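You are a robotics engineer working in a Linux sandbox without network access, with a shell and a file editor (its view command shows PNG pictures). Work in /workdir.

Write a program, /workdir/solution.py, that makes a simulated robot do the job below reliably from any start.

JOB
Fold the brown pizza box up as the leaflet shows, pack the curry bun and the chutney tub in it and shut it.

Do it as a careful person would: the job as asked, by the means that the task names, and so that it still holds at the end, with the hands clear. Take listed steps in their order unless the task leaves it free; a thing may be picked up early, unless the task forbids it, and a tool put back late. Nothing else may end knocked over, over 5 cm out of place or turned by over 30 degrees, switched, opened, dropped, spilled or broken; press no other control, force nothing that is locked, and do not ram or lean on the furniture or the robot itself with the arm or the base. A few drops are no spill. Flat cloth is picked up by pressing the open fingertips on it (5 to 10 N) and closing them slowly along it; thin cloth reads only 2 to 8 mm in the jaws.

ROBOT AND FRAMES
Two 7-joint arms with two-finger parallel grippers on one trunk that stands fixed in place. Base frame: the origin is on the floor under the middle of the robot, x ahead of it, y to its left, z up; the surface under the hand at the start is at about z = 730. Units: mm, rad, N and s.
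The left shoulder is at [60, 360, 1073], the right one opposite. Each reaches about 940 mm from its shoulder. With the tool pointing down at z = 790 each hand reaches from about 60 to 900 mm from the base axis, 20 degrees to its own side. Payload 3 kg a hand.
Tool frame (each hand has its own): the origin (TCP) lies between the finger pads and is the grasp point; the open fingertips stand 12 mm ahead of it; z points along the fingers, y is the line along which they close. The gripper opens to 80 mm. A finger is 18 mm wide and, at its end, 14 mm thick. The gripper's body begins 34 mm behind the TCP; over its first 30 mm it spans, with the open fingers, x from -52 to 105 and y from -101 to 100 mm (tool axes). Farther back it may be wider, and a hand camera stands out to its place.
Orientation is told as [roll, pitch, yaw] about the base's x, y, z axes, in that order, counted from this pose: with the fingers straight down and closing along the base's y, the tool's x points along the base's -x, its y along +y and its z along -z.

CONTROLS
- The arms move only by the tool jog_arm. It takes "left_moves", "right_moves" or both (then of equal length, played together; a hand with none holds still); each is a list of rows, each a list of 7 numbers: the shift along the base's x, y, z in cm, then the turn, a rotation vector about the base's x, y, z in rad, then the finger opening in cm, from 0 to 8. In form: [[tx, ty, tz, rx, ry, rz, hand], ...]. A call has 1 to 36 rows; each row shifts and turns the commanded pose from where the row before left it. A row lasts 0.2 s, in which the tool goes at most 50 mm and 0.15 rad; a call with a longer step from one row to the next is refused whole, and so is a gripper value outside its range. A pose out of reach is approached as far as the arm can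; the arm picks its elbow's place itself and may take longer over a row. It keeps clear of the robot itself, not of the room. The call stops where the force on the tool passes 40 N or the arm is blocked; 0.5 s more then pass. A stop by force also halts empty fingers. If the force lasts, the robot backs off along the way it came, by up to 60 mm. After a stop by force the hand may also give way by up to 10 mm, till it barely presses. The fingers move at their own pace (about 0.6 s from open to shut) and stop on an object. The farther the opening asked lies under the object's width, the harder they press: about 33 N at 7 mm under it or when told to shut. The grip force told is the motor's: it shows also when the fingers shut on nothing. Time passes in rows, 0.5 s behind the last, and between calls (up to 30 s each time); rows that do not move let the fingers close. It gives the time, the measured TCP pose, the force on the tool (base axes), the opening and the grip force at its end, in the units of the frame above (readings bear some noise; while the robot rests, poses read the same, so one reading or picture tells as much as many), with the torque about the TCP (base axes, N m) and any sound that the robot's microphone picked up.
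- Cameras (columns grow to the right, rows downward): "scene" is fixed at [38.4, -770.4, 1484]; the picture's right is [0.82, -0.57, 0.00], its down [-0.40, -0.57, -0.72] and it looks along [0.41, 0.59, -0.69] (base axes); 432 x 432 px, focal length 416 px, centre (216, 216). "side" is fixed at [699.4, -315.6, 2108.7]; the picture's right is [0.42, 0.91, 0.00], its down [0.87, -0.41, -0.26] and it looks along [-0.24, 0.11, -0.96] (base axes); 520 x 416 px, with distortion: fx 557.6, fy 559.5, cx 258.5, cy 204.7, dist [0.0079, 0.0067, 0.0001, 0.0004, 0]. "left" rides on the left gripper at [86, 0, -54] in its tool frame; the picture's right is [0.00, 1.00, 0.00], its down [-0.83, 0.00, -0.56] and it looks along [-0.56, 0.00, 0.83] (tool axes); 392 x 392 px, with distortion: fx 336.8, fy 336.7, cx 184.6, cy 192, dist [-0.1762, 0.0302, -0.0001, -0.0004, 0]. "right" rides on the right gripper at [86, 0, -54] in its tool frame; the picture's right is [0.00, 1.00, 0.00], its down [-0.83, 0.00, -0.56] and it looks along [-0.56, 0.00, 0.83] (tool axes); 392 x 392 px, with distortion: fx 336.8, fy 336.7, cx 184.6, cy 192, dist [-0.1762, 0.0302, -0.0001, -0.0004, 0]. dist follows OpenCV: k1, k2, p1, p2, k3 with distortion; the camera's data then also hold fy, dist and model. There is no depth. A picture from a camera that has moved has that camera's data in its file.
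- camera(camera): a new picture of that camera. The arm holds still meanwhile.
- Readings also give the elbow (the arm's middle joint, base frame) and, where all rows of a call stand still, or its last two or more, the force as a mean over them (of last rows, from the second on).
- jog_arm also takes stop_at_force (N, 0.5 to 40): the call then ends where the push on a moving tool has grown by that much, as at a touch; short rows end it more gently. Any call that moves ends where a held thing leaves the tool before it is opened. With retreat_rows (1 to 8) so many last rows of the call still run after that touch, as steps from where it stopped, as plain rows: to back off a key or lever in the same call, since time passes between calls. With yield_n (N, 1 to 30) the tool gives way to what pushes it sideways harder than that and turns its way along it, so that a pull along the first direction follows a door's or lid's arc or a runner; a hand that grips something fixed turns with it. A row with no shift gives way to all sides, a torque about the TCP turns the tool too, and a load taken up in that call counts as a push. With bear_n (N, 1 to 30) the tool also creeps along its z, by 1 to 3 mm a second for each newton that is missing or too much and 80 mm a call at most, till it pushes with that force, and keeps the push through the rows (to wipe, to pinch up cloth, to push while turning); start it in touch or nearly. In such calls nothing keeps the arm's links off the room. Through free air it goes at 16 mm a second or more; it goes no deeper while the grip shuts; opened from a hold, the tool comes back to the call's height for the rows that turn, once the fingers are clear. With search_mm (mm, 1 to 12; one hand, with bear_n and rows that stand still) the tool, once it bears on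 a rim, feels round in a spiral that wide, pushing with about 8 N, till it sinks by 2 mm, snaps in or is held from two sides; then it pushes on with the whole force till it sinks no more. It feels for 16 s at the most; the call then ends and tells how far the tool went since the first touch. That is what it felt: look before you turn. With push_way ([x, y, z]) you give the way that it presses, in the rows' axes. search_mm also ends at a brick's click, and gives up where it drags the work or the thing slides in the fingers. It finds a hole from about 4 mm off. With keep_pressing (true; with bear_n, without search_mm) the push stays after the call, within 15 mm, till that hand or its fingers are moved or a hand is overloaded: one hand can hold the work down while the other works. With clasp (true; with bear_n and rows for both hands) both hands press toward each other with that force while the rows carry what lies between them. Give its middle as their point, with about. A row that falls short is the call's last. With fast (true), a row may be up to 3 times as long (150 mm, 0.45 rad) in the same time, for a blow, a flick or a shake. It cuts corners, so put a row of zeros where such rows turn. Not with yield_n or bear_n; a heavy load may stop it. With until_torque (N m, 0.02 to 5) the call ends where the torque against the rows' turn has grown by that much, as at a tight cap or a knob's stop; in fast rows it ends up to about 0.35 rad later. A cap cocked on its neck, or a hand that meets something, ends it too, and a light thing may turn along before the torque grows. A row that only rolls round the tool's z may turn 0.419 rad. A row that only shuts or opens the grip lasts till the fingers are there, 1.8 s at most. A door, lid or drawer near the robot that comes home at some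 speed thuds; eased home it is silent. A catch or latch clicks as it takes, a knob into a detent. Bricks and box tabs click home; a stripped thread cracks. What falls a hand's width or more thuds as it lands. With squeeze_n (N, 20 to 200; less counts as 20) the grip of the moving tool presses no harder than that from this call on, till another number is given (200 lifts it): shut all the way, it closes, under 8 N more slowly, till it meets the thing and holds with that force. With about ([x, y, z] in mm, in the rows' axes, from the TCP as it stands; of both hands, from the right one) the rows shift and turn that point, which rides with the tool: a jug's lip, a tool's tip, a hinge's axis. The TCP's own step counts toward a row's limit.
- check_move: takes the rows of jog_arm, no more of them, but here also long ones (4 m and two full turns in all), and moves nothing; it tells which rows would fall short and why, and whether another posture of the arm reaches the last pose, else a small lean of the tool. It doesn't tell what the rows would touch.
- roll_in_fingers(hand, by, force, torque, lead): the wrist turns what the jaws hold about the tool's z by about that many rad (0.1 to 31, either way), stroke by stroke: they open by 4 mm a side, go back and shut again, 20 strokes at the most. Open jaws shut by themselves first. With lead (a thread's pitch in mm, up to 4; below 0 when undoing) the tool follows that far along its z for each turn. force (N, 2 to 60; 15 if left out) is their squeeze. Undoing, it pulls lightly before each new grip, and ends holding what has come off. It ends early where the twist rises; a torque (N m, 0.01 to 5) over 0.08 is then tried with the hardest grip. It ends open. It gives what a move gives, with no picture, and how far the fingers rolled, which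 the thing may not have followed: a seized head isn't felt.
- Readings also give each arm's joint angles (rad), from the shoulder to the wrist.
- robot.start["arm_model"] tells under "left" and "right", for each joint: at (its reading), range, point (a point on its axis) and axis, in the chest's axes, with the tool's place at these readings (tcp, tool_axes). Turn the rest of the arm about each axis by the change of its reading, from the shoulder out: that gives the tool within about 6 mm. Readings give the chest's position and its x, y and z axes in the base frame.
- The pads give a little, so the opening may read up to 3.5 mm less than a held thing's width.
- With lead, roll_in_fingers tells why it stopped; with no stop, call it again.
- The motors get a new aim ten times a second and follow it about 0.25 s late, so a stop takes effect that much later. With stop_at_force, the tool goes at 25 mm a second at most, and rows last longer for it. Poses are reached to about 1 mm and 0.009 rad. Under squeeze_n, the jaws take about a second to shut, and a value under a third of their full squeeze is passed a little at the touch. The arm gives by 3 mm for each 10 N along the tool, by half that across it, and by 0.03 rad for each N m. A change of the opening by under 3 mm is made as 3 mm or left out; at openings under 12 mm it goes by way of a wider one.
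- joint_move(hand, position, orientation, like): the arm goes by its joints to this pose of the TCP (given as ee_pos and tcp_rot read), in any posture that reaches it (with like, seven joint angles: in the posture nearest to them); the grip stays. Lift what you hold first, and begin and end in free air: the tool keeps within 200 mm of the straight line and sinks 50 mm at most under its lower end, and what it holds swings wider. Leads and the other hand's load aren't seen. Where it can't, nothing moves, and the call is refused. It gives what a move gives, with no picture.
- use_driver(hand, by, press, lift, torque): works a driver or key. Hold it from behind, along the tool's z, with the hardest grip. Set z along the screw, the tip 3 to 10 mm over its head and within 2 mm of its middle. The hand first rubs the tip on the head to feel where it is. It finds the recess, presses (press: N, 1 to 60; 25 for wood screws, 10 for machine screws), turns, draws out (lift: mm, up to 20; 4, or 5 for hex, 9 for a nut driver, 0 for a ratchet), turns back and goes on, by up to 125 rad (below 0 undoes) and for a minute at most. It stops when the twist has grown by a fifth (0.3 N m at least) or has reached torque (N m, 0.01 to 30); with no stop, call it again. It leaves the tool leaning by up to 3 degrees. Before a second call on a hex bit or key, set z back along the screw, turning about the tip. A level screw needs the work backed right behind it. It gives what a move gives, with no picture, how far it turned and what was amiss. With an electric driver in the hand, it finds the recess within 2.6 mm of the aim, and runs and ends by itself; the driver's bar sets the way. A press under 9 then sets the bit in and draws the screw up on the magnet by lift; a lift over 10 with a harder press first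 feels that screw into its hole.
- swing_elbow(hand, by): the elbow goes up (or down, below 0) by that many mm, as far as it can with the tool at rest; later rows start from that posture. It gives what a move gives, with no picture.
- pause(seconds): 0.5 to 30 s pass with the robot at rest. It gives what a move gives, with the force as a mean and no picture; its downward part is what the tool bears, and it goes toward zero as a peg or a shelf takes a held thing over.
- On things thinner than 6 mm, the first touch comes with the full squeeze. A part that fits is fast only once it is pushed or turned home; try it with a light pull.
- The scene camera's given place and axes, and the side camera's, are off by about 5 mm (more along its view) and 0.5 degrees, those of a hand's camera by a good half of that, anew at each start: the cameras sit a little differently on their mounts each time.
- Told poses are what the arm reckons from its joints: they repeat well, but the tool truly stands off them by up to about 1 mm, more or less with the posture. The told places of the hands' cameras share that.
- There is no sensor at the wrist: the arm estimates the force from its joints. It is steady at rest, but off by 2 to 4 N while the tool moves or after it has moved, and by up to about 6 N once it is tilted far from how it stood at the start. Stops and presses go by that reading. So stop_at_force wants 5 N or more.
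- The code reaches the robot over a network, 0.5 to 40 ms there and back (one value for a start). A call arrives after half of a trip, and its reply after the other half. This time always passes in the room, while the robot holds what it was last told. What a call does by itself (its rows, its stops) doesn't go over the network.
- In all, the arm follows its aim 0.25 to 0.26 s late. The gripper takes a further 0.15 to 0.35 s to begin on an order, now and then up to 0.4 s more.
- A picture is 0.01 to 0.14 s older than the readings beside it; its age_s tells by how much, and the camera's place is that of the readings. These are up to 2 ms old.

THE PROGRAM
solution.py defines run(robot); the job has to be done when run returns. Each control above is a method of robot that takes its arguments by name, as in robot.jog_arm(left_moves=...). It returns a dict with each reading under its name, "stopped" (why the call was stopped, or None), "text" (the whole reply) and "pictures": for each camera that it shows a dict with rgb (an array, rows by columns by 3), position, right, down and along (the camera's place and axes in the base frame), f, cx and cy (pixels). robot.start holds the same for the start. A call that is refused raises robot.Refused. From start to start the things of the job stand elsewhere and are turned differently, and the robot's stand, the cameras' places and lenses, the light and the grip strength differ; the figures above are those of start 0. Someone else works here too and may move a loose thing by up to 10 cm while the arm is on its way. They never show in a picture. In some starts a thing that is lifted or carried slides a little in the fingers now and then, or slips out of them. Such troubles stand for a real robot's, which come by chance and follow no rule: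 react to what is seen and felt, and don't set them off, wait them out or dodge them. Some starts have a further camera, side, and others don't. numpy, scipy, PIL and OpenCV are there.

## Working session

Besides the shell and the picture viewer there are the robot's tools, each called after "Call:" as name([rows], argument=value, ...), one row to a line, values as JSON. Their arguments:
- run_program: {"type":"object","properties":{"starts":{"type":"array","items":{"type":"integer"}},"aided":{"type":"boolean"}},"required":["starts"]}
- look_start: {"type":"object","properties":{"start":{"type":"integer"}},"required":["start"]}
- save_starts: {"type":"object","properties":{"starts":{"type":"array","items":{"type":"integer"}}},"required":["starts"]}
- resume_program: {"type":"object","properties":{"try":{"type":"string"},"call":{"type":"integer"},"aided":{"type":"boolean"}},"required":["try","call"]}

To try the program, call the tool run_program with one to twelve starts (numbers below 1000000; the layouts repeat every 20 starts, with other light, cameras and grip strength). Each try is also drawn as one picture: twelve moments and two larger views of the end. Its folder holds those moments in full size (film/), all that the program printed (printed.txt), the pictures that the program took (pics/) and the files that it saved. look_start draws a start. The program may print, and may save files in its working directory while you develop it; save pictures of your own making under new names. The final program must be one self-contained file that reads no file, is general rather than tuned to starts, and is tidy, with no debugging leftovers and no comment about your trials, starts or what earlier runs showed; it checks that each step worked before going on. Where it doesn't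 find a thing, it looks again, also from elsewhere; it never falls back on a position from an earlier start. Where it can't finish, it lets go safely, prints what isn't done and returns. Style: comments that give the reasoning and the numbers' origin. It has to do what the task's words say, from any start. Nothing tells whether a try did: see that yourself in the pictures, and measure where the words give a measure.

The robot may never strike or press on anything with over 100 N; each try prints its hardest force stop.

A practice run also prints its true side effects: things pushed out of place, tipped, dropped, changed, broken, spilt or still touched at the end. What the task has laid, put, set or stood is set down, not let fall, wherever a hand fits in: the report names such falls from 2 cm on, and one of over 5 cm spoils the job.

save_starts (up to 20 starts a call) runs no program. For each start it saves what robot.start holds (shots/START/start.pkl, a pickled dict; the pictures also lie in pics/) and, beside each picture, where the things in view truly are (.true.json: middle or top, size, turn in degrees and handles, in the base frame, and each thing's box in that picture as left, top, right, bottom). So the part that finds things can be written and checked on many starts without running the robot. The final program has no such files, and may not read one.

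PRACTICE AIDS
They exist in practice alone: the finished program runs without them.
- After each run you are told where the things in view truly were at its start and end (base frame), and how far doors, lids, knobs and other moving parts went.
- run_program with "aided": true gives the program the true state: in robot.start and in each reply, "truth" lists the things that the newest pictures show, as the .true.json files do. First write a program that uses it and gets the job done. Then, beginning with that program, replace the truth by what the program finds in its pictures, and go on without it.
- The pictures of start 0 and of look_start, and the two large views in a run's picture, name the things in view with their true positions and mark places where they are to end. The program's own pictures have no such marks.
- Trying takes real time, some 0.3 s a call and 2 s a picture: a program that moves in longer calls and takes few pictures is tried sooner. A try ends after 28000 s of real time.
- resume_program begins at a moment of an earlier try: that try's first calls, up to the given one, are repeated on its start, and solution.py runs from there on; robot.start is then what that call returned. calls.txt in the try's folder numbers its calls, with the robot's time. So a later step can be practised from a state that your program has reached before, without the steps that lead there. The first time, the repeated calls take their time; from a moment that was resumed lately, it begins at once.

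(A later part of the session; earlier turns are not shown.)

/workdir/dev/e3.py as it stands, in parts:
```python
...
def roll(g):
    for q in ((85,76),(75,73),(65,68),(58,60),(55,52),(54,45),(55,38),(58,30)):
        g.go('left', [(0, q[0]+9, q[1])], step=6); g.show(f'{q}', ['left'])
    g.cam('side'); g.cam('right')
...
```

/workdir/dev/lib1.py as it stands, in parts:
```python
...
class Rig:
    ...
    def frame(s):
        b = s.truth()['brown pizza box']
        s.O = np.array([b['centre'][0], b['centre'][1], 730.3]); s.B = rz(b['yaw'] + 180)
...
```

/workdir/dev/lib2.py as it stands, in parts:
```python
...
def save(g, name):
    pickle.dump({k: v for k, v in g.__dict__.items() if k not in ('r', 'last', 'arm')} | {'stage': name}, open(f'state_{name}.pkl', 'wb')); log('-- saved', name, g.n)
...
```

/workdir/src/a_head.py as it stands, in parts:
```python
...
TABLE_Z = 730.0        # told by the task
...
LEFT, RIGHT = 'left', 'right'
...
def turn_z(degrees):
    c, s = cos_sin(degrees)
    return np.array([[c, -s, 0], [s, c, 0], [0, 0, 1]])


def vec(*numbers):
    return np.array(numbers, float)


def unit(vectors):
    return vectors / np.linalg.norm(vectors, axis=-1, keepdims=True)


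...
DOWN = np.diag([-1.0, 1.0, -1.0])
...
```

```bash
cd /workdir; for s in 15 5; do grep -v ' cam [a-z]*$' runs/056_start$s/log.txt | cut -c1-200; done
```

```text
[1] take_posture R(470.4 -479.8 199.7) F(0 0 -0) box<417 -200 731 6/0> bun<332 136 757 101/0> tub<440 156 756 101/0> board<372 144 736 101/0> leaf<673 -322 863 -95/0>
[2] take_posture L(469.5 59.8 199.9) F(1 1 -1)
[4] body L(20.7 -0.2 160.4) F(2 -0 1)
[6] body L(0.6 -0.3 70.9) F(1 1 1)
[8] body L(-1.0 0.8 15.8) F(2 0 1)
[9] body L(-1.0 0.5 15.8) F(1 0 1)
[10] body L(-1.0 0.5 15.8) F(1 0 1) g46.6/1.9N
asked 46 46.6 1.9
[11] body L(-1.0 0.5 15.8) F(1 0 1) g43.0/4.6N STOP stopped in row 4 (left hand): the held thing left the tool; the commanded pose is now the measured one
stopped in row 4 (left hand): the held thing left the tool; the commanded pose is now the measured one
asked 43 43.0 4.6
[12] body L(-1.9 0.8 28.0) F(-0 0 -1) g43.0/4.9N bun<332 136 769 100/1>
43.0 4.9 {'name': 'curry bun', 'centre': [332.0, 136.0, 769.0], 'size': [52.0, 101.0, 30.0], 'yaw': 100.0, 'tilt': 1, 'foot_top_z': [754.0, 785.0]}
[14] body L(-0.7 0.2 47.6) F(1 2 -3) g43.0/4.1N bun<333 136 789 100/1>
[15] body L(79.4 0.6 47.7) F(-1 0 1) g43.0/4.5N bun<411 152 789 100/1>
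[16] body L(-1.0 1.2 47.8) F(2 1 -1) g43.0/4.3N bun<332 137 789 101/1>
[17] body L(-0.7 0.7 28.0) F(2 -1 -0) g43.0/4.2N bun<332 136 769 100/1>
{'name': 'curry bun', 'centre': [332.0, 136.0, 769.0], 'size': [52.0, 101.0, 30.0], 'yaw': 100.0, 'tilt': 1, 'foot_top_z': [754.0, 785.0]}
[18] body L(-0.6 0.7 15.8) F(1 -0 2) g43.0/4.6N bun<333 136 757 101/1>
[19] body L(-0.8 0.6 15.9) F(1 -1 0)
[20] body L(-1.2 0.8 115.4) F(0 -0 -1)
[22] body L(20.2 -0.3 139.6) F(-1 -1 -0)
[24] body L(-0.2 0.3 70.0) F(1 -1 1)
[26] body L(-0.0 0.1 15.9) F(1 -0 2)
[27] body L(-0.0 0.1 15.9) F(1 -0 1)
[28] body L(-0.0 0.1 16.0) F(1 -0 1)
asked 47 46.9 0.0
[29] body L(-0.0 0.1 16.0) F(1 -0 2)
asked 44 43.9 0.1
[30] body L(-0.6 -0.6 27.7) F(-0 -1 -1) tub<440 155 766 100/0>
{'name': 'chutney tub', 'centre': [440.0, 155.0, 766.0], 'size': [47.0, 47.0, 29.0], 'yaw': 100.0, 'tilt': 0, 'foot_top_z': [751.0, 781.0]}
[32] body L(0.2 0.0 16.3) F(0 0 0) tub<440 156 756 100/0>
[33] body L(0.2 0.0 16.3) F(0 0 0)
[34] body L(0.3 -0.4 116.0) F(1 0 -0)
real time 61 s
[1] take_posture R(470.1 -479.9 199.4) F(1 -1 1) box<444 -151 732 -18/0> bun<394 92 757 144/0> tub<459 181 757 144/0> board<418 125 736 144/0> leaf<707 -298 863 -89/0>
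[2] take_posture L(470.3 59.7 199.8) F(0 1 0)
[4] body L(20.0 0.2 160.0) F(-0 0 1)
[6] body L(0.3 -0.1 71.1) F(1 0 0)
[8] body L(-0.0 0.0 14.4) F(-0 0 2)
[9] body L(-0.1 0.1 14.5) F(-0 1 2)
[10] body L(-0.1 0.1 14.4) F(-0 1 2) g46.6/1.5N
asked 46 46.6 1.5
[11] body L(-0.1 0.1 14.4) F(-0 1 2) g42.8/4.2N STOP stopped in row 3 (left hand): the held thing left the tool; the commanded pose is now the measured one
stopped in row 3 (left hand): the held thing left the tool; the commanded pose is now the measured one
asked 43 42.8 4.2
[12] body L(-0.1 0.1 14.4) F(-0 1 2) g40.8/7.0N
asked 40 40.8 7.0
[13] body L(-0.4 -0.3 26.2) F(-1 0 -2) g40.8/7.3N bun<394 92 769 144/0>
40.8 7.3 {'name': 'curry bun', 'centre': [394.0, 92.0, 769.0], 'size': [52.0, 101.0, 30.0], 'yaw': 144.0, 'tilt': 0, 'foot_top_z': [754.0, 784.0]}
[15] body L(-0.0 -0.1 46.6) F(-1 -0 -2) g40.8/7.0N bun<394 92 790 144/0>
[16] body L(79.8 0.3 46.4) F(-0 1 0) g40.8/7.3N bun<348 27 789 144/0>
[17] body L(-0.5 0.2 46.3) F(1 1 -2) g40.8/6.2N bun<395 92 789 144/0>
[18] body L(0.0 -0.2 26.0) F(-1 1 0) g40.8/7.3N bun<394 92 769 144/0>
{'name': 'curry bun', 'centre': [394.0, 92.0, 769.0], 'size': [52.0, 101.0, 30.0], 'yaw': 144.0, 'tilt': 0, 'foot_top_z': [754.0, 784.0]}
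[19] body L(0.2 0.4 14.2) F(-1 1 -1) g40.8/7.0N bun<395 92 757 144/0>
[20] body L(0.3 0.5 14.3) F(-1 1 -0)
[21] body L(-0.5 -0.5 114.0) F(-0 0 -1)
[23] body L(19.9 0.2 140.2) F(1 -0 -1)
[25] body L(0.2 -0.1 69.9) F(1 1 0)
[27] body L(0.1 -0.3 15.6) F(-1 -0 0)
[28] body L(-0.1 -0.3 15.6) F(-1 -0 0)
[29] body L(-0.1 -0.3 15.7) F(-1 -0 0)
asked 47 49.0 0.0
[30] body L(-0.1 -0.3 15.6) F(-1 0 0)
asked 44 43.9 0.2
[31] body L(-0.4 -1.0 26.7) F(-1 -0 -2) tub<459 181 765 144/0>
{'name': 'chutney tub', 'centre': [459.0, 181.0, 765.0], 'size': [47.0, 47.0, 29.0], 'yaw': 144.0, 'tilt': 0, 'foot_top_z': [751.0, 780.0]}
[33] body L(-0.1 -0.3 15.7) F(0 1 1) tub<459 181 757 144/0>
[34] body L(-0.1 -0.2 15.6) F(1 1 1)
[35] body L(-0.3 -0.4 115.2) F(0 0 0)
real time 62 s
```

```bash
cd /workdir; ls runs/054_start19/pics/*.png runs/027_start4/pics/*.png | tr '\n' ' '; python3 - <<'E'
from PIL import Image
import glob
f=sorted(glob.glob('runs/054_start19/pics/*_right.png'))
g=sorted(glob.glob('runs/033_start4/pics/*_[lr]*.png'))+sorted(glob.glob('runs/052_start4/pics/*_[lr]*.png'))
print(g)
W=Image.new('RGB',(1800,1200))
W.paste(Image.open(f[1]).crop((130,20,280,170)).resize((600,600),Image.NEAREST),(0,0))
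W.paste(Image.open(f[4]).resize((600,600),Image.LANCZOS),(600,0))
W.paste(Image.open(f[5]).resize((600,600),Image.LANCZOS),(1200,0))
g=[x for x in g if '/000' not in x]
for i,x in enumerate([g[0],g[1],g[-1]]): W.paste(Image.open(x).resize((600,600),Image.LANCZOS),(600*i,600))
W.save('tmp/a.png')
E
```

```text
runs/054_start19/pics/000_left.png runs/054_start19/pics/000_right.png runs/054_start19/pics/000_scene.png runs/054_start19/pics/000_side.png runs/054_start19/pics/002_left.png runs/054_start19/pics/003_right.png runs/054_start19/pics/006_left.png runs/054_start19/pics/007_right.png runs/054_start19/pics/011_left.png runs/054_start19/pics/012_right.png runs/054_start19/pics/021_left.png runs/054_start19/pics/028_left.png runs/054_start19/pics/030_left.png runs/054_start19/pics/031_right.png runs/054_start19/pics/034_left.png runs/054_start19/pics/035_right.png runs/054_start19/pics/038_left.png runs/054_start19/pics/040_left.png runs/054_start19/pics/043_left.png ['runs/033_start4/pics/165_left.png', 'runs/033_start4/pics/193_right.png', 'runs/052_start4/pics/324_left.png', 'runs/052_start4/pics/327_left.png', 'runs/052_start4/pics/338_left.png', 'runs/052_start4/pics/343_left.png']ls: cannot access 'runs/027_start4/pics/*.png': No such file or directory
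```

View /workdir/tmp/a.png

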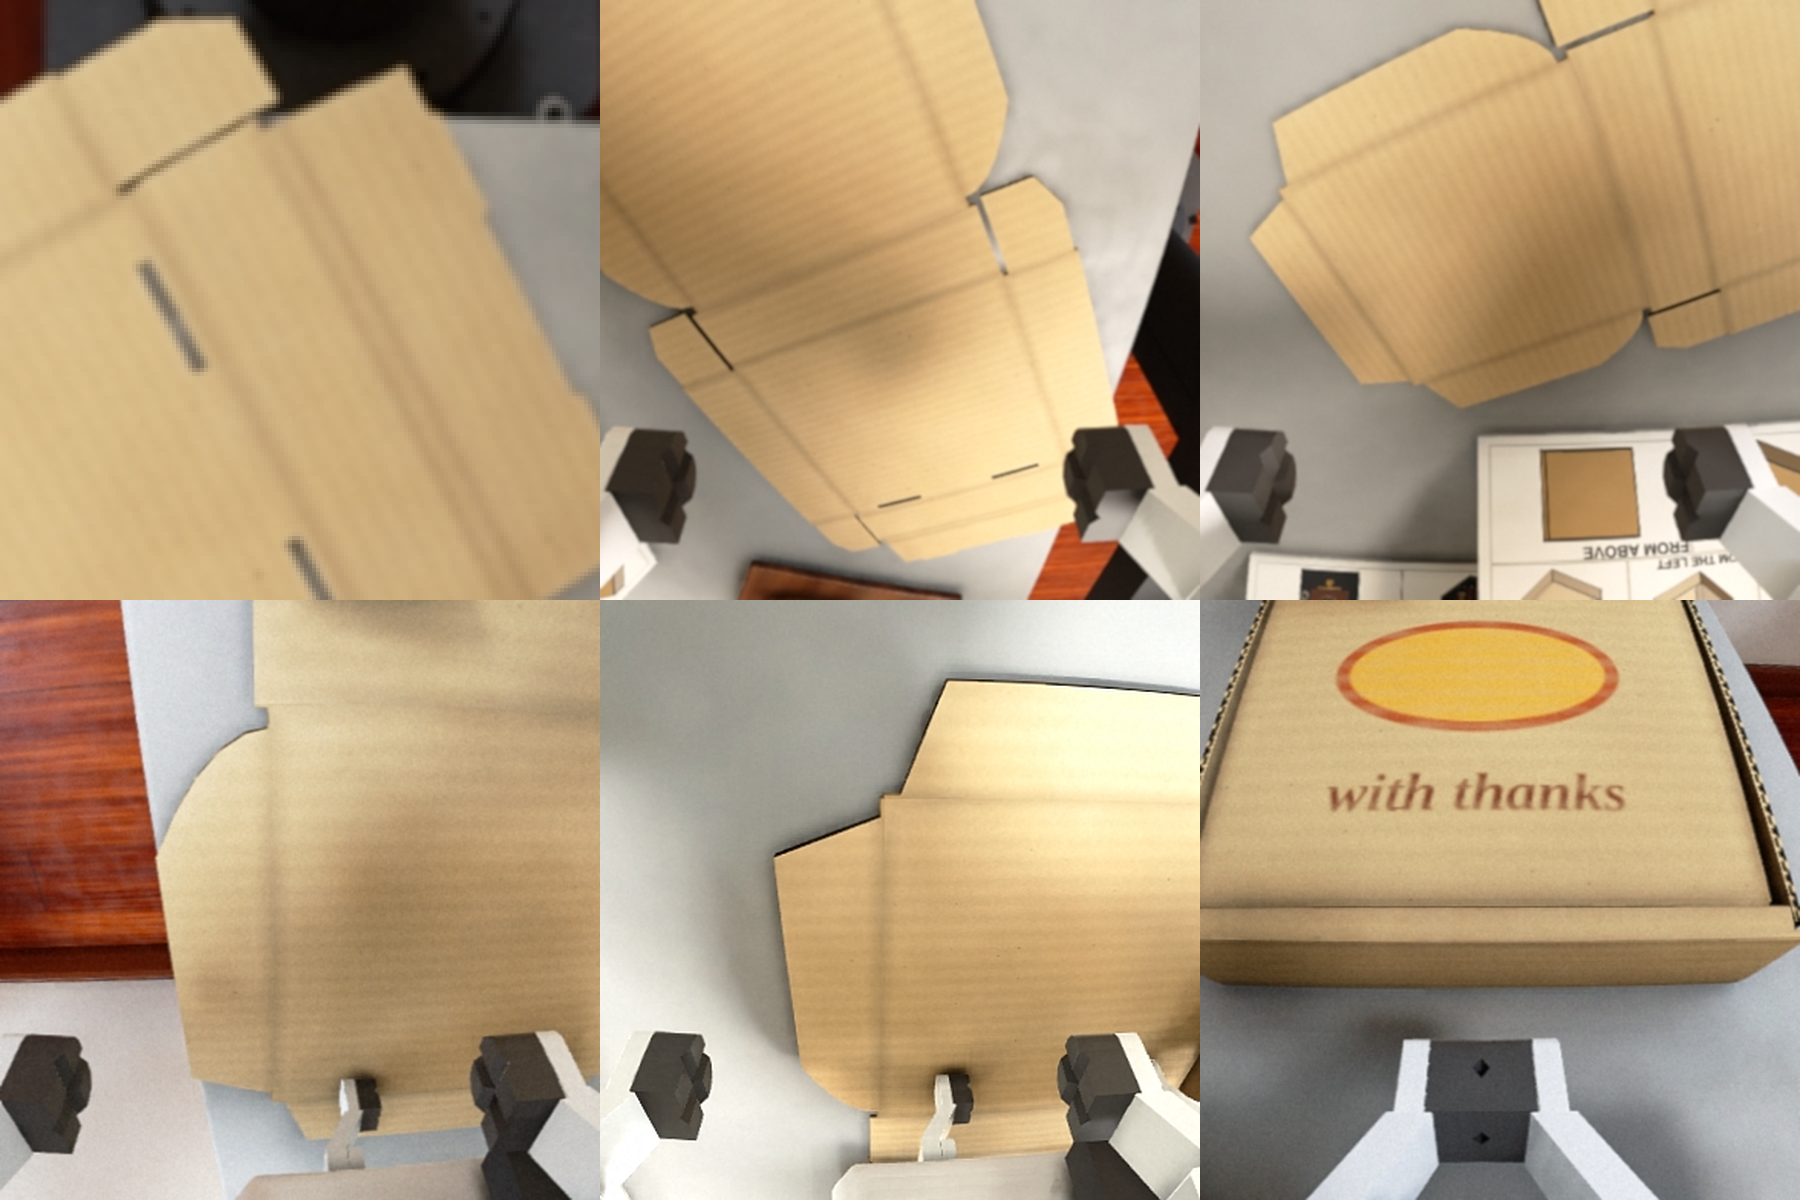

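```bash
cd /workdir
cat > src/b_box.py <<'E'


# --------------------------------------------------------------------------------------- the box
# Box frame: the origin is on the table under the middle of the base, v points to the front wall,
# u to the side that is farther from the robot, w up. Sizes are measured on the flat blank.

CARD = 3.0                      # thickness; the creases turn about the middle of it
BASE_U, BASE_V = 86.4, 91.6     # creases round the base
SIDE_V, SIDE_DEEP = 88.0, 43.4  # half length and depth of a side; the ears hang on its ends
FRONT_EDGE_V = 182.0            # free edge of front wall, wall top and inner wall
LID_V, FLAP_V = -134.6, -307.5  # creases at the two ends of the lid
WING_U, WING_DEEP = 81.8, 34.0
FLAP_DEEP = 34.5
WALL_TOP = 46.6                 # height of the folded front wall
FAR, NEAR = 1, -1               # sign of u
FRONT, BACK = 1, -1             # sign of v


class Panel:
    """A flat convex piece of the blank. Its first two corners lie on the crease to its parent."""

    def __init__(self, parent, corners):
        self.parent = parent
        corners = np.array(corners, float)
        edges = np.roll(corners, -1, axis=0) - corners
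        normals = unit(edges) @ [[0, -1], [1, 0]]
        normals *= np.sign((corners[0] - corners.mean(axis=0)) @ normals[0])
        self.corners, self.normals, self.limits = corners, normals, (corners * normals).sum(axis=1)
        self.pivot = vec(*corners[0], CARD / 2)
        self.axis = np.cross([*-normals[0], 0], [0, 0, 1])
        spots = [(corner + edge * part, normal)
                 for corner, edge, normal, length in zip(corners, edges, normals, np.linalg.norm(edges, axis=1))
                 for part in np.arange(2.5, length - 2, 3) / length]
        self.rim, self.outward = (np.array(column) for column in zip(*spots))


def _panels():
    def strip(u0, v0, u1, v1):
        return [(-u0, v0), (u0, v0), (u1, v1), (-u1, v1)]

    panels = {'base': Panel(None, strip(BASE_U, -BASE_V, BASE_U, BASE_V)),
              'front wall': Panel('base', strip(85, BASE_V, 85, 134.7)),
              'wall top': Panel('front wall', strip(85, 134.7, 85, 141.6)),
              'inner wall': Panel('wall top', strip(84, 141.6, 84, FRONT_EDGE_V)),
              'back wall': Panel('base', strip(85, -BASE_V, 85, LID_V)),
              'lid': Panel('back wall', strip(WING_U, LID_V, WING_U, FLAP_V)),
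              'flap': Panel('lid', strip(77, FLAP_V, 65, FLAP_V - FLAP_DEEP))}
    side, wing = BASE_U + SIDE_DEEP, WING_U + WING_DEEP
    for sign in (FAR, NEAR):
        def mirrored(*corners):
            return [(sign * u, v) for u, v in corners]

        panels['side', sign] = Panel('base', mirrored((BASE_U, -SIDE_V), (BASE_U, SIDE_V), (side, SIDE_V), (side, -SIDE_V)))
        panels['tab', sign] = Panel('inner wall', mirrored((32, 182), (64, 182), (63, 185), (33, 185)))
        panels['wing', sign] = Panel('lid', mirrored((WING_U, -304), (WING_U, -141), (95, -144), (106, -153),
                                                     (113, -165), (wing, -178), (wing, -287)))
        for end, tip in ((FRONT, 143), (BACK, 137)):
            panels['ear', sign, end] = Panel(('side', sign), mirrored(
                (89, end * SIDE_V), (128, end * SIDE_V), (128, end * (tip - 15)), (116, end * tip), (89, end * tip)))
    return panels


PANELS = _panels()


class Box:
    """Where the box lies ('x', 'y', 'yaw') and how far each panel is folded up, in degrees."""

    PLACE = ('x', 'y', 'yaw')

    def __init__(self, values=()):
        self.values = {**dict.fromkeys((*self.PLACE, *PANELS), 0.0), **dict(values)}

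    def __getitem__(self, name):
        return self.values[name]

    def but(self, changes):
        return Box({**self.values, **dict(changes)})

    @property
    def place(self):
        return vec(*(self[name] for name in self.PLACE))

    def frames(self):
        """For each panel the turn and shift that take it from the flat blank to the base frame."""
        frames = {'base': (turn_z(self['yaw']), vec(self['x'], self['y'], TABLE_Z))}
        for name, panel in PANELS.items():
            if panel.parent:
                turn, shift = frames[panel.parent]
                fold = cv2.Rodrigues(panel.axis * math.radians(self[name]))[0]
                frames[name] = turn @ fold, shift + turn @ (panel.pivot - fold @ panel.pivot)
        return frames

    def faces(self, eye):
        """For each panel: its frame, the eye in that frame and the height of the face seen from there."""
        for name, (turn, shift) in self.frames().items():
            own_eye = turn.T @ (eye - shift)
            yield name, turn, shift, own_eye, CARD * (own_eye[2] > CARD / 2)

    def covers(self, eye, rays):
        """Which of the rays meet a face of the card."""
        hit = np.zeros(len(rays), bool)
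        for name, turn, _, own_eye, height in self.faces(eye):
            own_rays = rays @ turn
            reach = (height - own_eye[2]) / (own_rays[:, 2] + 1e-12)
            spots = own_eye[:2] + reach[:, None] * own_rays[:, :2]
            hit |= (reach > 0) & (spots @ PANELS[name].normals.T <= PANELS[name].limits).all(axis=1)
        return hit
E
cat > src/c_sight.py <<'E'


# ---------------------------------------------------------------------------------------- seeing

class Camera:
    """What is learnt about a hand camera: its colour cast and how far it sits off its told place."""

    MOUNT_ERROR = vec(3, 3, 3, 0.005, 0.005, 0.005)     # mm and rad: a good half of 5 mm and 0.5 degrees

    def __init__(self):
        self.gains = None
        self.offset = np.zeros(6)

    def balance(self, rgb):
        """The table is grey and fills most of the first picture: make it so."""
        rgb = np.asarray(rgb, np.float32)
        if self.gains is None:
            top = rgb.max(axis=2)
            pale = rgb[(top > 60) & (top < 240) & (rgb.min(axis=2) > 0.72 * top)]
            self.gains = np.median(pale[:, 1:2] / pale, axis=0)
        return rgb * self.gains


def hand_blocks(opening, own):
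    """Blocks in the tool frame (low and high corner) that enclose a hand, with a few mm to spare."""
    blocks = [((-13, opening / 2 - 4, -15), (13, opening / 2 + 19, 16)),
              ((-15, opening / 2 - 4, -45), (15, opening / 2 + 32, -15))]
    blocks += [((x0, -y1, z0), (x1, -y0, z1)) for (x0, y0, z0), (x1, y1, z1) in blocks]
    return blocks if own else blocks + [((-55, -105, -110), (110, 105, -30)), ((-110, -110, -400), (110, 110, -110))]


def card_coloured(rgb):
    """Card has about 35 % less blue than green and 20 % less green than red. The table and the
    leaflet are paler, the board and the floor redder."""
    red, green, blue = np.moveaxis(rgb, -1, 0)
    return (green - blue > 0.17 * green + 3) & (green > 0.66 * red) & (green < 1.05 * red)


class Picture:
    """A hand camera's picture, with the places of both hands at that moment."""

    def __init__(self, camera, data, hands):
        self.camera = camera
        self.rgb = camera.balance(data['rgb'])
        self.yellow = self.rgb[..., 1] - self.rgb[..., 2]
        self.told_eye = vec(*data['position'])
        self.told_axes = np.column_stack([data['right'], data['down'], data['along']])
        self.focal, self.centre = vec(data['f'], data['fy']), vec(data['cx'], data['cy']) - 0.5
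        self.lens = vec(*data['dist'])
        self.hands = hands      # (TCP, tool axes, blocks) of each

    def view(self):
        offset = self.camera.offset
        return self.told_eye + self.told_axes @ offset[:3], self.told_axes @ cv2.Rodrigues(offset[3:])[0]

    def project(self, points):
        """Columns and rows of points; far off the picture for those that are out of view."""
        eye, axes = self.view()
        x, y, z = np.moveaxis((points - eye) @ axes, -1, 0)
        ahead = np.hypot(x, y) < 1.1 * z
        x, y = x / np.where(ahead, z, np.inf), y / np.where(ahead, z, np.inf)
        k1, k2, p1, p2, k3 = self.lens
        r2 = x * x + y * y
        scale = 1 + r2 * (k1 + r2 * (k2 + r2 * k3))
        bent = np.stack([x * scale + 2 * p1 * x * y + p2 * (r2 + 2 * x * x),
                         y * scale + 2 * p2 * x * y + p1 * (r2 + 2 * y * y)], axis=-1)
        return np.where(ahead[..., None], self.centre + self.focal * bent, -1e3)

    def rays(self, pixels):
        matrix = np.array([[self.focal[0], 0, self.centre[0]], [0, self.focal[1], self.centre[1]], [0, 0, 1]])
        flat = cv2.undistortPoints(np.asarray(pixels, float).reshape(-1, 1, 2), matrix, self.lens)[:, 0]
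        return unit(np.column_stack([flat, np.ones(len(flat))]) @ self.view()[1].T)

    def hidden(self, rays):
        """Which of the rays meet a hand."""
        hit = np.zeros(rays.shape[:-1], bool)
        for tcp, tool, blocks in self.hands:
            eye, own_rays = tool.T @ (self.view()[0] - tcp), rays @ tool + 1e-12
            for low, high in blocks:
                a, b = (low - eye) / own_rays, (high - eye) / own_rays
                hit |= np.maximum(np.minimum(a, b).max(axis=-1), 0) < np.maximum(a, b).min(axis=-1)
        return hit

    def within(self, pixels, margin=1):
        return ((pixels > margin) & (pixels < np.array(self.yellow.shape[::-1]) - 1 - margin)).all(axis=-1)

    def grid(self, step=4):
        """Rays through a grid of pixels that no hand hides, and whether each shows card."""
        rows, columns = np.mgrid[step // 2:self.rgb.shape[0]:step, step // 2:self.rgb.shape[1]:step].reshape(2, -1)
        rays = self.rays(np.column_stack([columns, rows]))
        clear = ~self.hidden(rays)
        return rays[clear], card_coloured(self.rgb[rows, columns])[clear]


def sample(image, pixels):
    return cv2.remap(image, pixels.astype(np.float32), None, cv2.INTER_LINEAR, borderMode=cv2.BORDER_REPLICATE)


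class Outline:
    """The points of a box's rim that stand out against the background in one picture, each matched
    with the place nearby where the card's colour really ends."""

    def __init__(self, box, picture, reach):
        self.picture = picture
        eye = picture.view()[0]
        owners, own_points, along, outward = [], [], [], []
        for index, (name, turn, shift, own_eye, height) in enumerate(box.faces(eye)):
            panel = PANELS[name]
            owners.append(np.full(len(panel.rim), index))
            own_points.append(np.column_stack([panel.rim, np.full(len(panel.rim), height)]))
            outward.append(panel.outward @ turn[:, :2].T)
            along.append(np.cross(outward[-1], turn[:, 2]))
        self.owners, self.own_points, along, outward = map(np.concatenate, (owners, own_points, along, outward))

        points = self.points(box)
        pixels, rays = picture.project(points), unit(points - eye)
        aside = unit(np.cross(rays, along))
        aside *= np.sign((aside * outward).sum(axis=1, keepdims=True))
        pixel, gap = 1 / picture.focal[0], 5 / np.linalg.norm(points - eye, axis=1, keepdims=True)
        keep = picture.within(pixels, 4) & box.covers(eye, rays - 3 * pixel * aside)
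        for angle in (pixel, gap / 2, gap, 5 * pixel):      # slits under 5 mm show no background
            keep &= ~box.covers(eye, rays + angle * aside)
        keep &= ~picture.hidden(rays)
        self.owners, self.own_points, pixels = self.owners[keep], self.own_points[keep], pixels[keep]
        self.normals = unit((picture.project(points + along)[keep] - pixels) @ [[0, -1], [1, 0]])
        self.normals *= np.sign((self.normals * (picture.project(points + aside)[keep] - pixels)).sum(axis=1, keepdims=True))
        self.targets, self.found = self._match(pixels, reach) if keep.any() else (pixels, np.zeros(0, bool))

    def _match(self, pixels, reach):
        """The steepest fall of yellow along each normal, within reach pixels."""
        steps = np.arange(-reach - 3, reach + 3.1, 0.5)
        profile = sample(self.picture.yellow, pixels[:, None] + steps[:, None] * self.normals[:, None])
        fall = cv2.filter2D(profile, -1, np.array([[1, 2, 2, 1.5, 0, -1.5, -2, -2, -1]]) / 6.5)
        best = 6 + np.argmax(fall[:, 6:-6] * (1 - 0.3 * (steps[6:-6] / reach) ** 2), axis=1)
        before, peak, after = (fall[np.arange(len(best)), best + i] for i in (-1, 0, 1))
        fine = np.clip(0.25 * (after - before) / np.maximum(2 * peak - before - after, 1e-3), -0.5, 0.5)
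        targets = pixels + (steps[best] + fine)[:, None] * self.normals
        inside = sample(self.picture.rgb, (targets - 2.5 * self.normals)[:, None])[:, 0]
        return targets, card_coloured(inside) & (peak > 0.3 * (inside[:, 1] - inside[:, 2])) & (peak > 6)

    def points(self, box):
        turns, shifts = map(np.array, zip(*box.frames().values()))
        return np.einsum('nij,nj->ni', turns[self.owners], self.own_points) + shifts[self.owners]

    def misses(self, box):
        """How many pixels the matched points lie off the rim of this box."""
        return ((self.picture.project(self.points(box)) - self.targets) * self.normals).sum(axis=1)[self.found]


def fit_box(box, pictures, loose, cameras=(), reaches=(16, 8, 4, 3)):
    """Fits the values named in loose (name: how far it may be off) and the given cameras' offsets to the
    pictures. Returns the box and the share of its rim that then lies on an edge."""
    names = list(loose)
    guess = np.concatenate([[box[name] for name in names], np.zeros(6 * len(cameras))])
    spread = np.concatenate([[loose[name] for name in names], *[Camera.MOUNT_ERROR] * len(cameras)])
    values = np.concatenate([guess[:len(names)], *[camera.offset for camera in cameras]])

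    def take(values):
        for camera, offset in zip(cameras, values[len(names):].reshape(-1, 6)):
            camera.offset = offset.copy()
        return box.but(zip(names, values))

    for reach in reaches:
        outlines = [Outline(take(values), picture, reach) for picture in pictures]

        def errors(values):
            # Neighbouring points err alike, so each counts less than its own 0.3 pixel would suggest.
            trial = take(values)
            misses = np.concatenate([outline.misses(trial) for outline in outlines])
            return np.concatenate([misses / (1 + (4 * misses / reach) ** 2) ** 0.4, (values - guess) / spread])

        values = least_squares(errors, values, x_scale=spread, max_nfev=12).x
    box = take(values)
    on_edge = sum((np.abs(outline.misses(box)) < 2).sum() for outline in outlines)
    return box, on_edge / max(sum(len(outline.found) for outline in outlines), 100)
E
cat > dev/off.py <<'E'
"""offline helpers: load the pictures of a run as Picture objects"""
import sys, pickle, glob, os
os.chdir('/workdir')
for f in ('a_head','b_box','c_sight'): exec(open(f'src/{f}.py').read())
from PIL import Image
np.set_printoptions(precision=2, suppress=True, linewidth=200)
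TN = {'left side':('side',1),'right side':('side',-1),'left front ear':('ear',1,1),'right front ear':('ear',-1,1),'left back ear':('ear',1,-1),'right back ear':('ear',-1,-1),'front wall':'front wall','wall top':'wall top','inner wall':'inner wall','back wall':'back wall','lid':'lid','left lid wing':('wing',1),'right lid wing':('wing',-1),'lid flap':'flap'}
def load(run):
    S = pickle.load(open(glob.glob(f'runs/{run}*')[0] + '/shots.pkl', 'rb')); cams = {LEFT: Camera(), RIGHT: Camera()}; T = {}
    for d in S:
        if d['cam'] not in cams: continue
        d['pic']['rgb'] = cv2.imdecode(np.frombuffer(d['pic']['rgb'], np.uint8), 1); r = d['reading']
        hands = [(vec(*r[h + '_ee_pos']), Rotation.from_euler('xyz', r[h + '_tcp_rot']).as_matrix() @ DOWN, hand_blocks(r[h + '_opening'], h == d['cam'])) for h in cams]
        d['P'] = Picture(cams[d['cam']], d['pic'], hands)
        T = {**T, **{t['name']: t for t in d['truth'] or []}}; d['T'] = T
        if 'brown pizza box' in T:
            b = T['brown pizza box']
            d['box'] = Box({'x': b['centre'][0], 'y': b['centre'][1], 'yaw': (b['yaw'] + 360) % 360 - 180., **{v: T['brown pizza box ' + k]['now'] for k, v in TN.items() if 'brown pizza box ' + k in T}})
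    return [d for d in S if 'P' in d], cams
def draw(box, P, k=2, reach=3):
    im = cv2.resize(np.clip(P.rgb, 0, 255).astype(np.uint8), None, fx=k, fy=k, interpolation=cv2.INTER_CUBIC)
    o = Outline(box, P, reach); q = P.project(o.points(box)); m = np.zeros(len(q)); m[o.found] = o.misses(box)
    for p, f, e in zip(q, o.found, m): cv2.circle(im, tuple(int(v) for v in (p + .5) * k), 1, (0, 160, 0) if f and abs(e) < 1 else (0, 0, 255) if f else (255, 0, 0), -1)
    return im
def sheet(ims, cols=3, name='tmp/a.png'):
    h, w = ims[0].shape[:2]; W = np.zeros((h * ((len(ims) + cols - 1) // cols), w * cols, 3), np.uint8)
    for i, im in enumerate(ims): W[i // cols * h:i // cols * h + h, i % cols * w:i % cols * w + w] = im
    Image.fromarray(W).save(name)
E
cat > tmp/t1.py <<'E'
exec(open('/workdir/dev/off.py').read())
import time
for run in ('053_start13','053_start19','054_start6','054_start19','054_start10'):
    S, cams = load(run); t=time.time()
    pics=[d['P'] for d in S[:6]]
    b,q = fit_box(S[0]['box'], pics, dict(x=20,y=20,yaw=5), list(cams.values()), reaches=(16,8,4,3,3))
    print(run, S[0]['box'].place, b.place, round(q,2), cams[LEFT].offset*[1,1,1,57,57,57], cams[RIGHT].offset*[1,1,1,57,57,57], round(time.time()-t,1))
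    if run=='053_start19':
        s=3; U,V=np.meshgrid(np.arange(-140,140,1/s),np.arange(195,-352,-1/s),indexing='ij')
        Pw=np.stack([U,V,U*0+3],-1)@turn_z(b['yaw']).T+[b['x'],b['y'],730]
        out=np.zeros(U.shape+(3,),np.uint8)
        for P in (pics[3],pics[1],pics[5],pics[4]):
            q=P.project(Pw); ok=P.within(q)&~P.hidden(unit(Pw-P.view()[0]))&(np.linalg.norm(Pw-P.view()[0],axis=-1)<(300 if P in pics[4:] else 900))
            out[ok]=np.clip(cv2.remap(P.rgb,q.astype(np.float32),None,cv2.INTER_CUBIC),0,255)[ok]
        for p in PANELS.values():
            cv2.polylines(out,[np.array([((195-v)*s*16,(u+140)*s*16) for u,v in p.corners]).astype(np.int32)],True,(0,0,255),1,cv2.LINE_AA,4)
        Image.fromarray(out).save('tmp/a.png')
E
python3 tmp/t1.py
```

```text
053_start13 [510. -41. -37.] [510.08 -38.36 -37.19] 0.72 [-1.38  3.93  5.25  0.18 -0.25 -0.19] [-1.12  3.35 -6.59  0.09  0.38 -0.31] 1.5
053_start19 [ 424. -155.   28.] [ 424.07 -154.32   28.32] 0.8 [ 1.22  2.8   0.12  0.56 -0.38  0.15] [ 0.84  6.54 -1.03  0.55  0.14  0.43] 1.4
054_start6 [ 565. -227.  -39.] [ 565.75 -227.1   -38.58] 0.85 [-0.31 -0.06  3.98  0.08 -0.07 -0.27] [-4.13  0.01  0.13  0.11  0.58 -0.03] 1.4
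054_start19 [ 424. -155.   28.] [ 424.62 -153.97   28.37] 0.83 [ 3.09  2.23 -0.29  0.37 -0.57  0.12] [ 1.51  7.14 -1.94  0.54  0.07  0.39] 1.5
054_start10 [ 353. -227.    3.] [ 352.94 -227.25    3.37] 0.86 [-0.5   5.36  3.65  0.24 -0.56 -0.39] [1.66 2.84 2.28 0.26 0.42 0.01] 1.3
```

View /workdir/tmp/a.png

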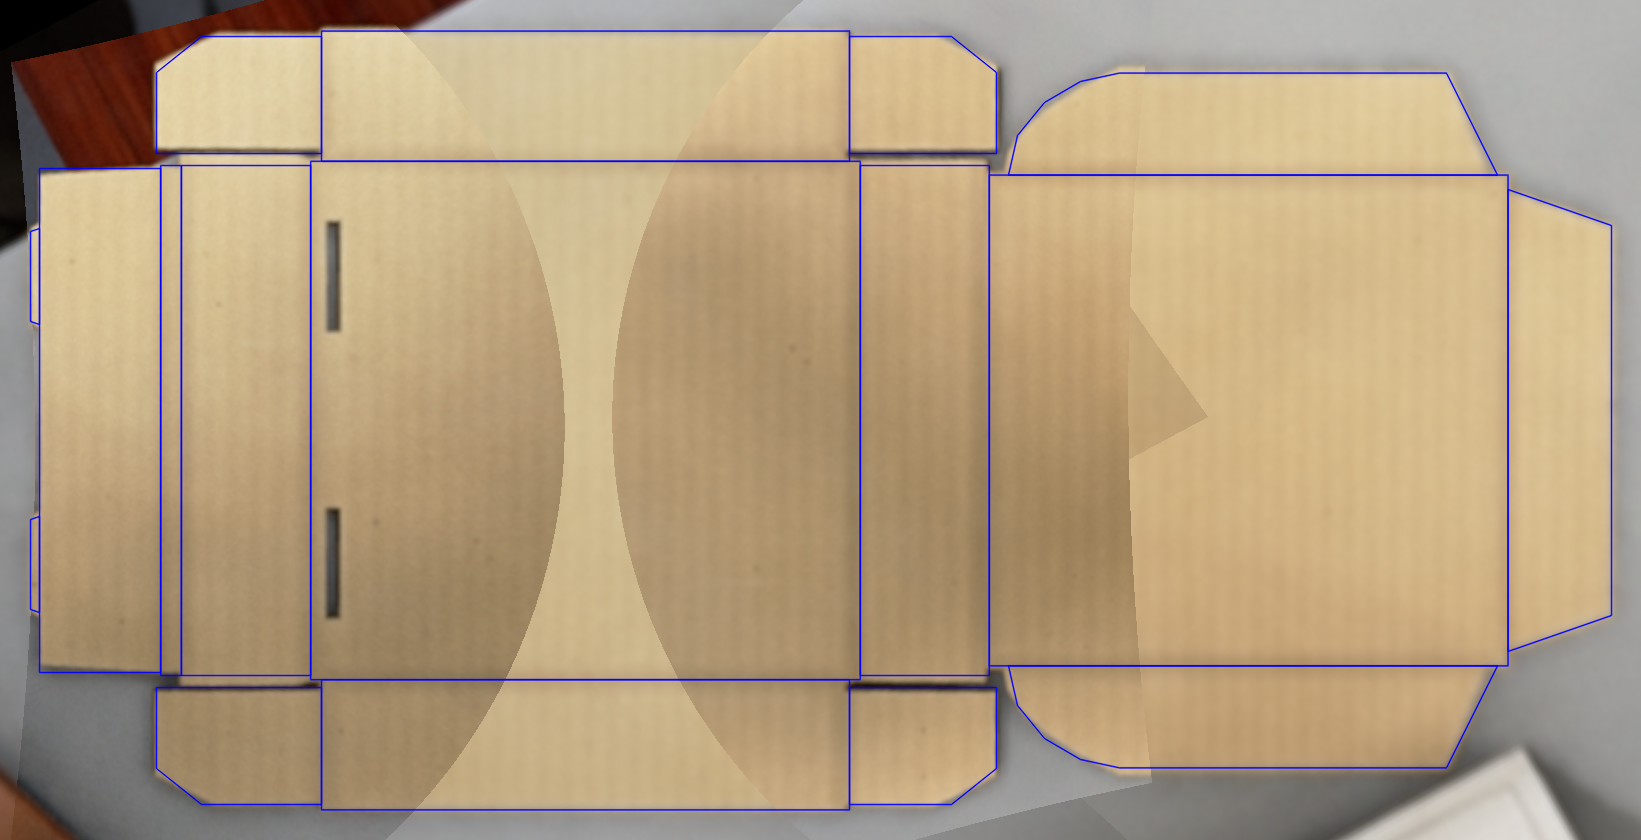

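```bash
cd /workdir
cat > tmp/t2.py <<'E'
exec(open('/workdir/dev/off.py').read())
names=list(PANELS); data=[]
def true_place(d):
    b=d['box']; A=[];B=[]
    for k,v in TN.items():
        t=d['T'].get('brown pizza box '+k)
    return b.place
for run in ('053_start13','053_start19','054_start6','054_start19','054_start10'):
    S, cams = load(run)
    b,q = fit_box(S[0]['box'], [d['P'] for d in S[:6]], dict(x=20,y=20,yaw=5), list(cams.values()), reaches=(16,8,4,3))
    groups=[(b,S[:6])]
    if run.startswith('054'):
        G=[d for d in S[6:] if np.abs(d['box'].place-S[-1]['box'].place).max()<0.5][:5]
        groups.append((fit_box(G[0]['box'],[d['P'] for d in G],dict(x=9,y=9,yaw=3))[0],G))
    data.append((cams,groups))
keys={}; obs=[]
for r,(cams,groups) in enumerate(data):
  for gi,(b,G) in enumerate(groups):
    for d in G:
        o=Outline(b,d['P'],4); f=o.found
        if f.sum()<10: continue
        idx=[];fr=[];sc=[]
        F=b.frames(); P0=o.points(b); q0=d['P'].project(P0)
        for i in np.where(f)[0]:
            n=names[o.owners[i]]; p=PANELS[n]; e=np.argmin(np.abs(p.normals@o.own_points[i,:2]-p.limits))
            a,c=p.corners[e],p.corners[(e+1)%len(p.corners)]; t=np.linalg.norm(o.own_points[i,:2]-a)/np.linalg.norm(c-a)
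            nn=n if isinstance(n,str) else (n[0],)+n[2:]
            if isinstance(n,str) and e==3: e,t=1,1-t
            if isinstance(n,str) and e==2: t=.5
            idx.append(keys.setdefault((nn,e),len(keys))); fr.append(t)
            sc.append((d['P'].project(P0[i]+F[n][0][:,:2]@p.normals[e])-q0[i])@o.normals[i])
        obs.append((r,gi,o,np.array(idx),np.array(fr),np.array(sc)))
K=len(keys); x0=[np.zeros(2*K+4)]; slots={}; n=2*K+4
for r,(cams,groups) in enumerate(data):
    slots[r]=n; x0+= [cams[LEFT].offset*[1,1,1,300,300,300],cams[RIGHT].offset*[1,1,1,300,300,300]]; n+=12
    for gi,(b,G) in enumerate(groups): slots[r,gi]=n; x0.append(b.place); n+=3
x0=np.concatenate(x0)
def res(x):
    out=[x[:2*K]/2, x[2*K:2*K+4]/[1,FZ,FZ,FZ]]
    for r,(cams,groups) in enumerate(data):
        s=slots[r]; cams[LEFT].offset=x[s:s+6]/[1,1,1,300,300,300]; cams[RIGHT].offset=x[s+6:s+12]/[1,1,1,300,300,300]; out.append(x[s:s+12]/([3,3,3,1.5,1.5,1.5]*2))
        for gi,(b,G) in enumerate(groups): out.append((x[slots[r,gi]:slots[r,gi]+3]-G[0]['box'].place)/0.4)
    for r,gi,o,idx,fr,sc in obs:
        b=Box(zip(Box.PLACE,x[slots[r,gi]:slots[r,gi]+3]))
        m=((o.picture.project(o.points(b)+[0,0,x[2*K+1]])+x[2*K+2:2*K+4]-o.targets)*o.normals).sum(1)[o.found]+sc*(x[2*idx]*(1-fr)+x[2*idx+1]*fr)+x[2*K]
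        out.append(m/(1+m**2)**.4)
    return np.concatenate(out)
FZ=1
r=least_squares(res,x0,max_nfev=12); x=r.x
print('bias px, dz, centre',x[2*K:2*K+4],'rms',np.sqrt(np.mean(r.fun**2)))
for (nn,e),i in sorted(keys.items(),key=str):
    p=PANELS[nn if isinstance(nn,str) else (nn[0],1)+nn[1:]]
    print(nn,e,p.corners[e],p.corners[(e+1)%len(p.corners)],x[2*i:2*i+2],sum((o[3]==i).sum() for o in obs))
for r_,(cams,groups) in enumerate(data):
    print(x[slots[r_]:slots[r_]+12]*([1,1,1,.19,.19,.19]*2),[x[slots[r_,gi]:slots[r_,gi]+3]-G[0]['box'].place for gi,(b,G) in enumerate(groups)])
E
python3 tmp/t2.py
```

```text
bias px, dz, centre [ 0.03 -1.19 -0.31 -0.27] rms 0.3688322768292582
back wall 2 [  85.  -134.6] [ -85.  -134.6] [0.71 0.71] 7
flap 1 [  77.  -307.5] [  65. -342.] [0.26 0.16] 222
flap 2 [  65. -342.] [ -65. -342.] [0.2 0.2] 328
inner wall 1 [ 84.  141.6] [ 84. 182.] [ 0.27 -2.63] 468
inner wall 2 [ 84. 182.] [-84. 182.] [1.06 1.06] 659
lid 1 [  81.8 -134.6] [  81.8 -307.5] [0.95 0.36] 89
lid 2 [  81.8 -307.5] [ -81.8 -307.5] [0.63 0.63] 38
wall top 1 [ 85.  134.7] [ 85.  141.6] [0.61 1.07] 2
('ear', -1) 1 [128. -88.] [ 128. -122.] [-0.08 -0.33] 430
('ear', -1) 2 [ 128. -122.] [ 116. -137.] [-1.81  2.18] 209
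('ear', -1) 3 [ 116. -137.] [  89. -137.] [1.54 1.7 ] 322
('ear', -1) 4 [  89. -137.] [ 89. -88.] [-0.66 -0.04] 12
('ear', 1) 1 [128.  88.] [128. 128.] [ 0.05 -0.27] 431
('ear', 1) 2 [128. 128.] [116. 143.] [-1.55  2.55] 178
('ear', 1) 3 [116. 143.] [ 89. 143.] [1.68 1.69] 307
('side',) 1 [86.4 88. ] [129.8  88. ] [-0.25 -0.02] 5
('side',) 2 [129.8  88. ] [129.8 -88. ] [-0.04 -0.14] 2325
('side',) 3 [129.8 -88. ] [ 86.4 -88. ] [0.32 0.02] 2
('tab',) 2 [ 63. 185.] [ 33. 185.] [0.84 0.89] 319
('wing',) 1 [  81.8 -141. ] [  95. -144.] [ 1.22 -1.03] 122
('wing',) 2 [  95. -144.] [ 106. -153.] [-1.18 -2.99] 175
('wing',) 3 [ 106. -153.] [ 113. -165.] [-2.91 -2.45] 171
('wing',) 4 [ 113. -165.] [ 115.8 -178. ] [-2.47  0.87] 124
('wing',) 5 [ 115.8 -178. ] [ 115.8 -287. ] [1.32 1.14] 1017
('wing',) 6 [ 115.8 -287. ] [  81.8 -304. ] [ 0.66 -2.26] 262
[-0.77  2.38  6.16  0.08 -0.39 -0.28  0.42  2.4  -5.19  0.11  0.03 -0.43] [array([-0.6 ,  1.68, -0.24])]
[ 0.32 -0.56  0.68  0.16 -0.27  0.28  0.55  2.13 -0.86  0.1   0.14  0.47] [array([0.27, 0.4 , 0.33])]
[-1.48  0.83  2.66  0.34 -0.02 -0.1  -3.87  0.12  0.27  0.26  0.39 -0.01] [array([-0.13, -1.36,  0.32]), array([-0.59, -1.63,  0.05])]
[ 0.22 -2.33  0.52 -0.05 -0.27  0.23  0.82  1.73 -0.96  0.07  0.11  0.43] [array([0.35, 0.41, 0.32]), array([ 0.66,  0.29, -0.36])]
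[-1.6   3.55  4.31  0.03 -0.43 -0.07  3.55 -0.62  1.54 -0.01  0.2   0.02] [array([-0.79, -0.32,  0.23]), array([-0.96, -0.25,  0.28])]
```

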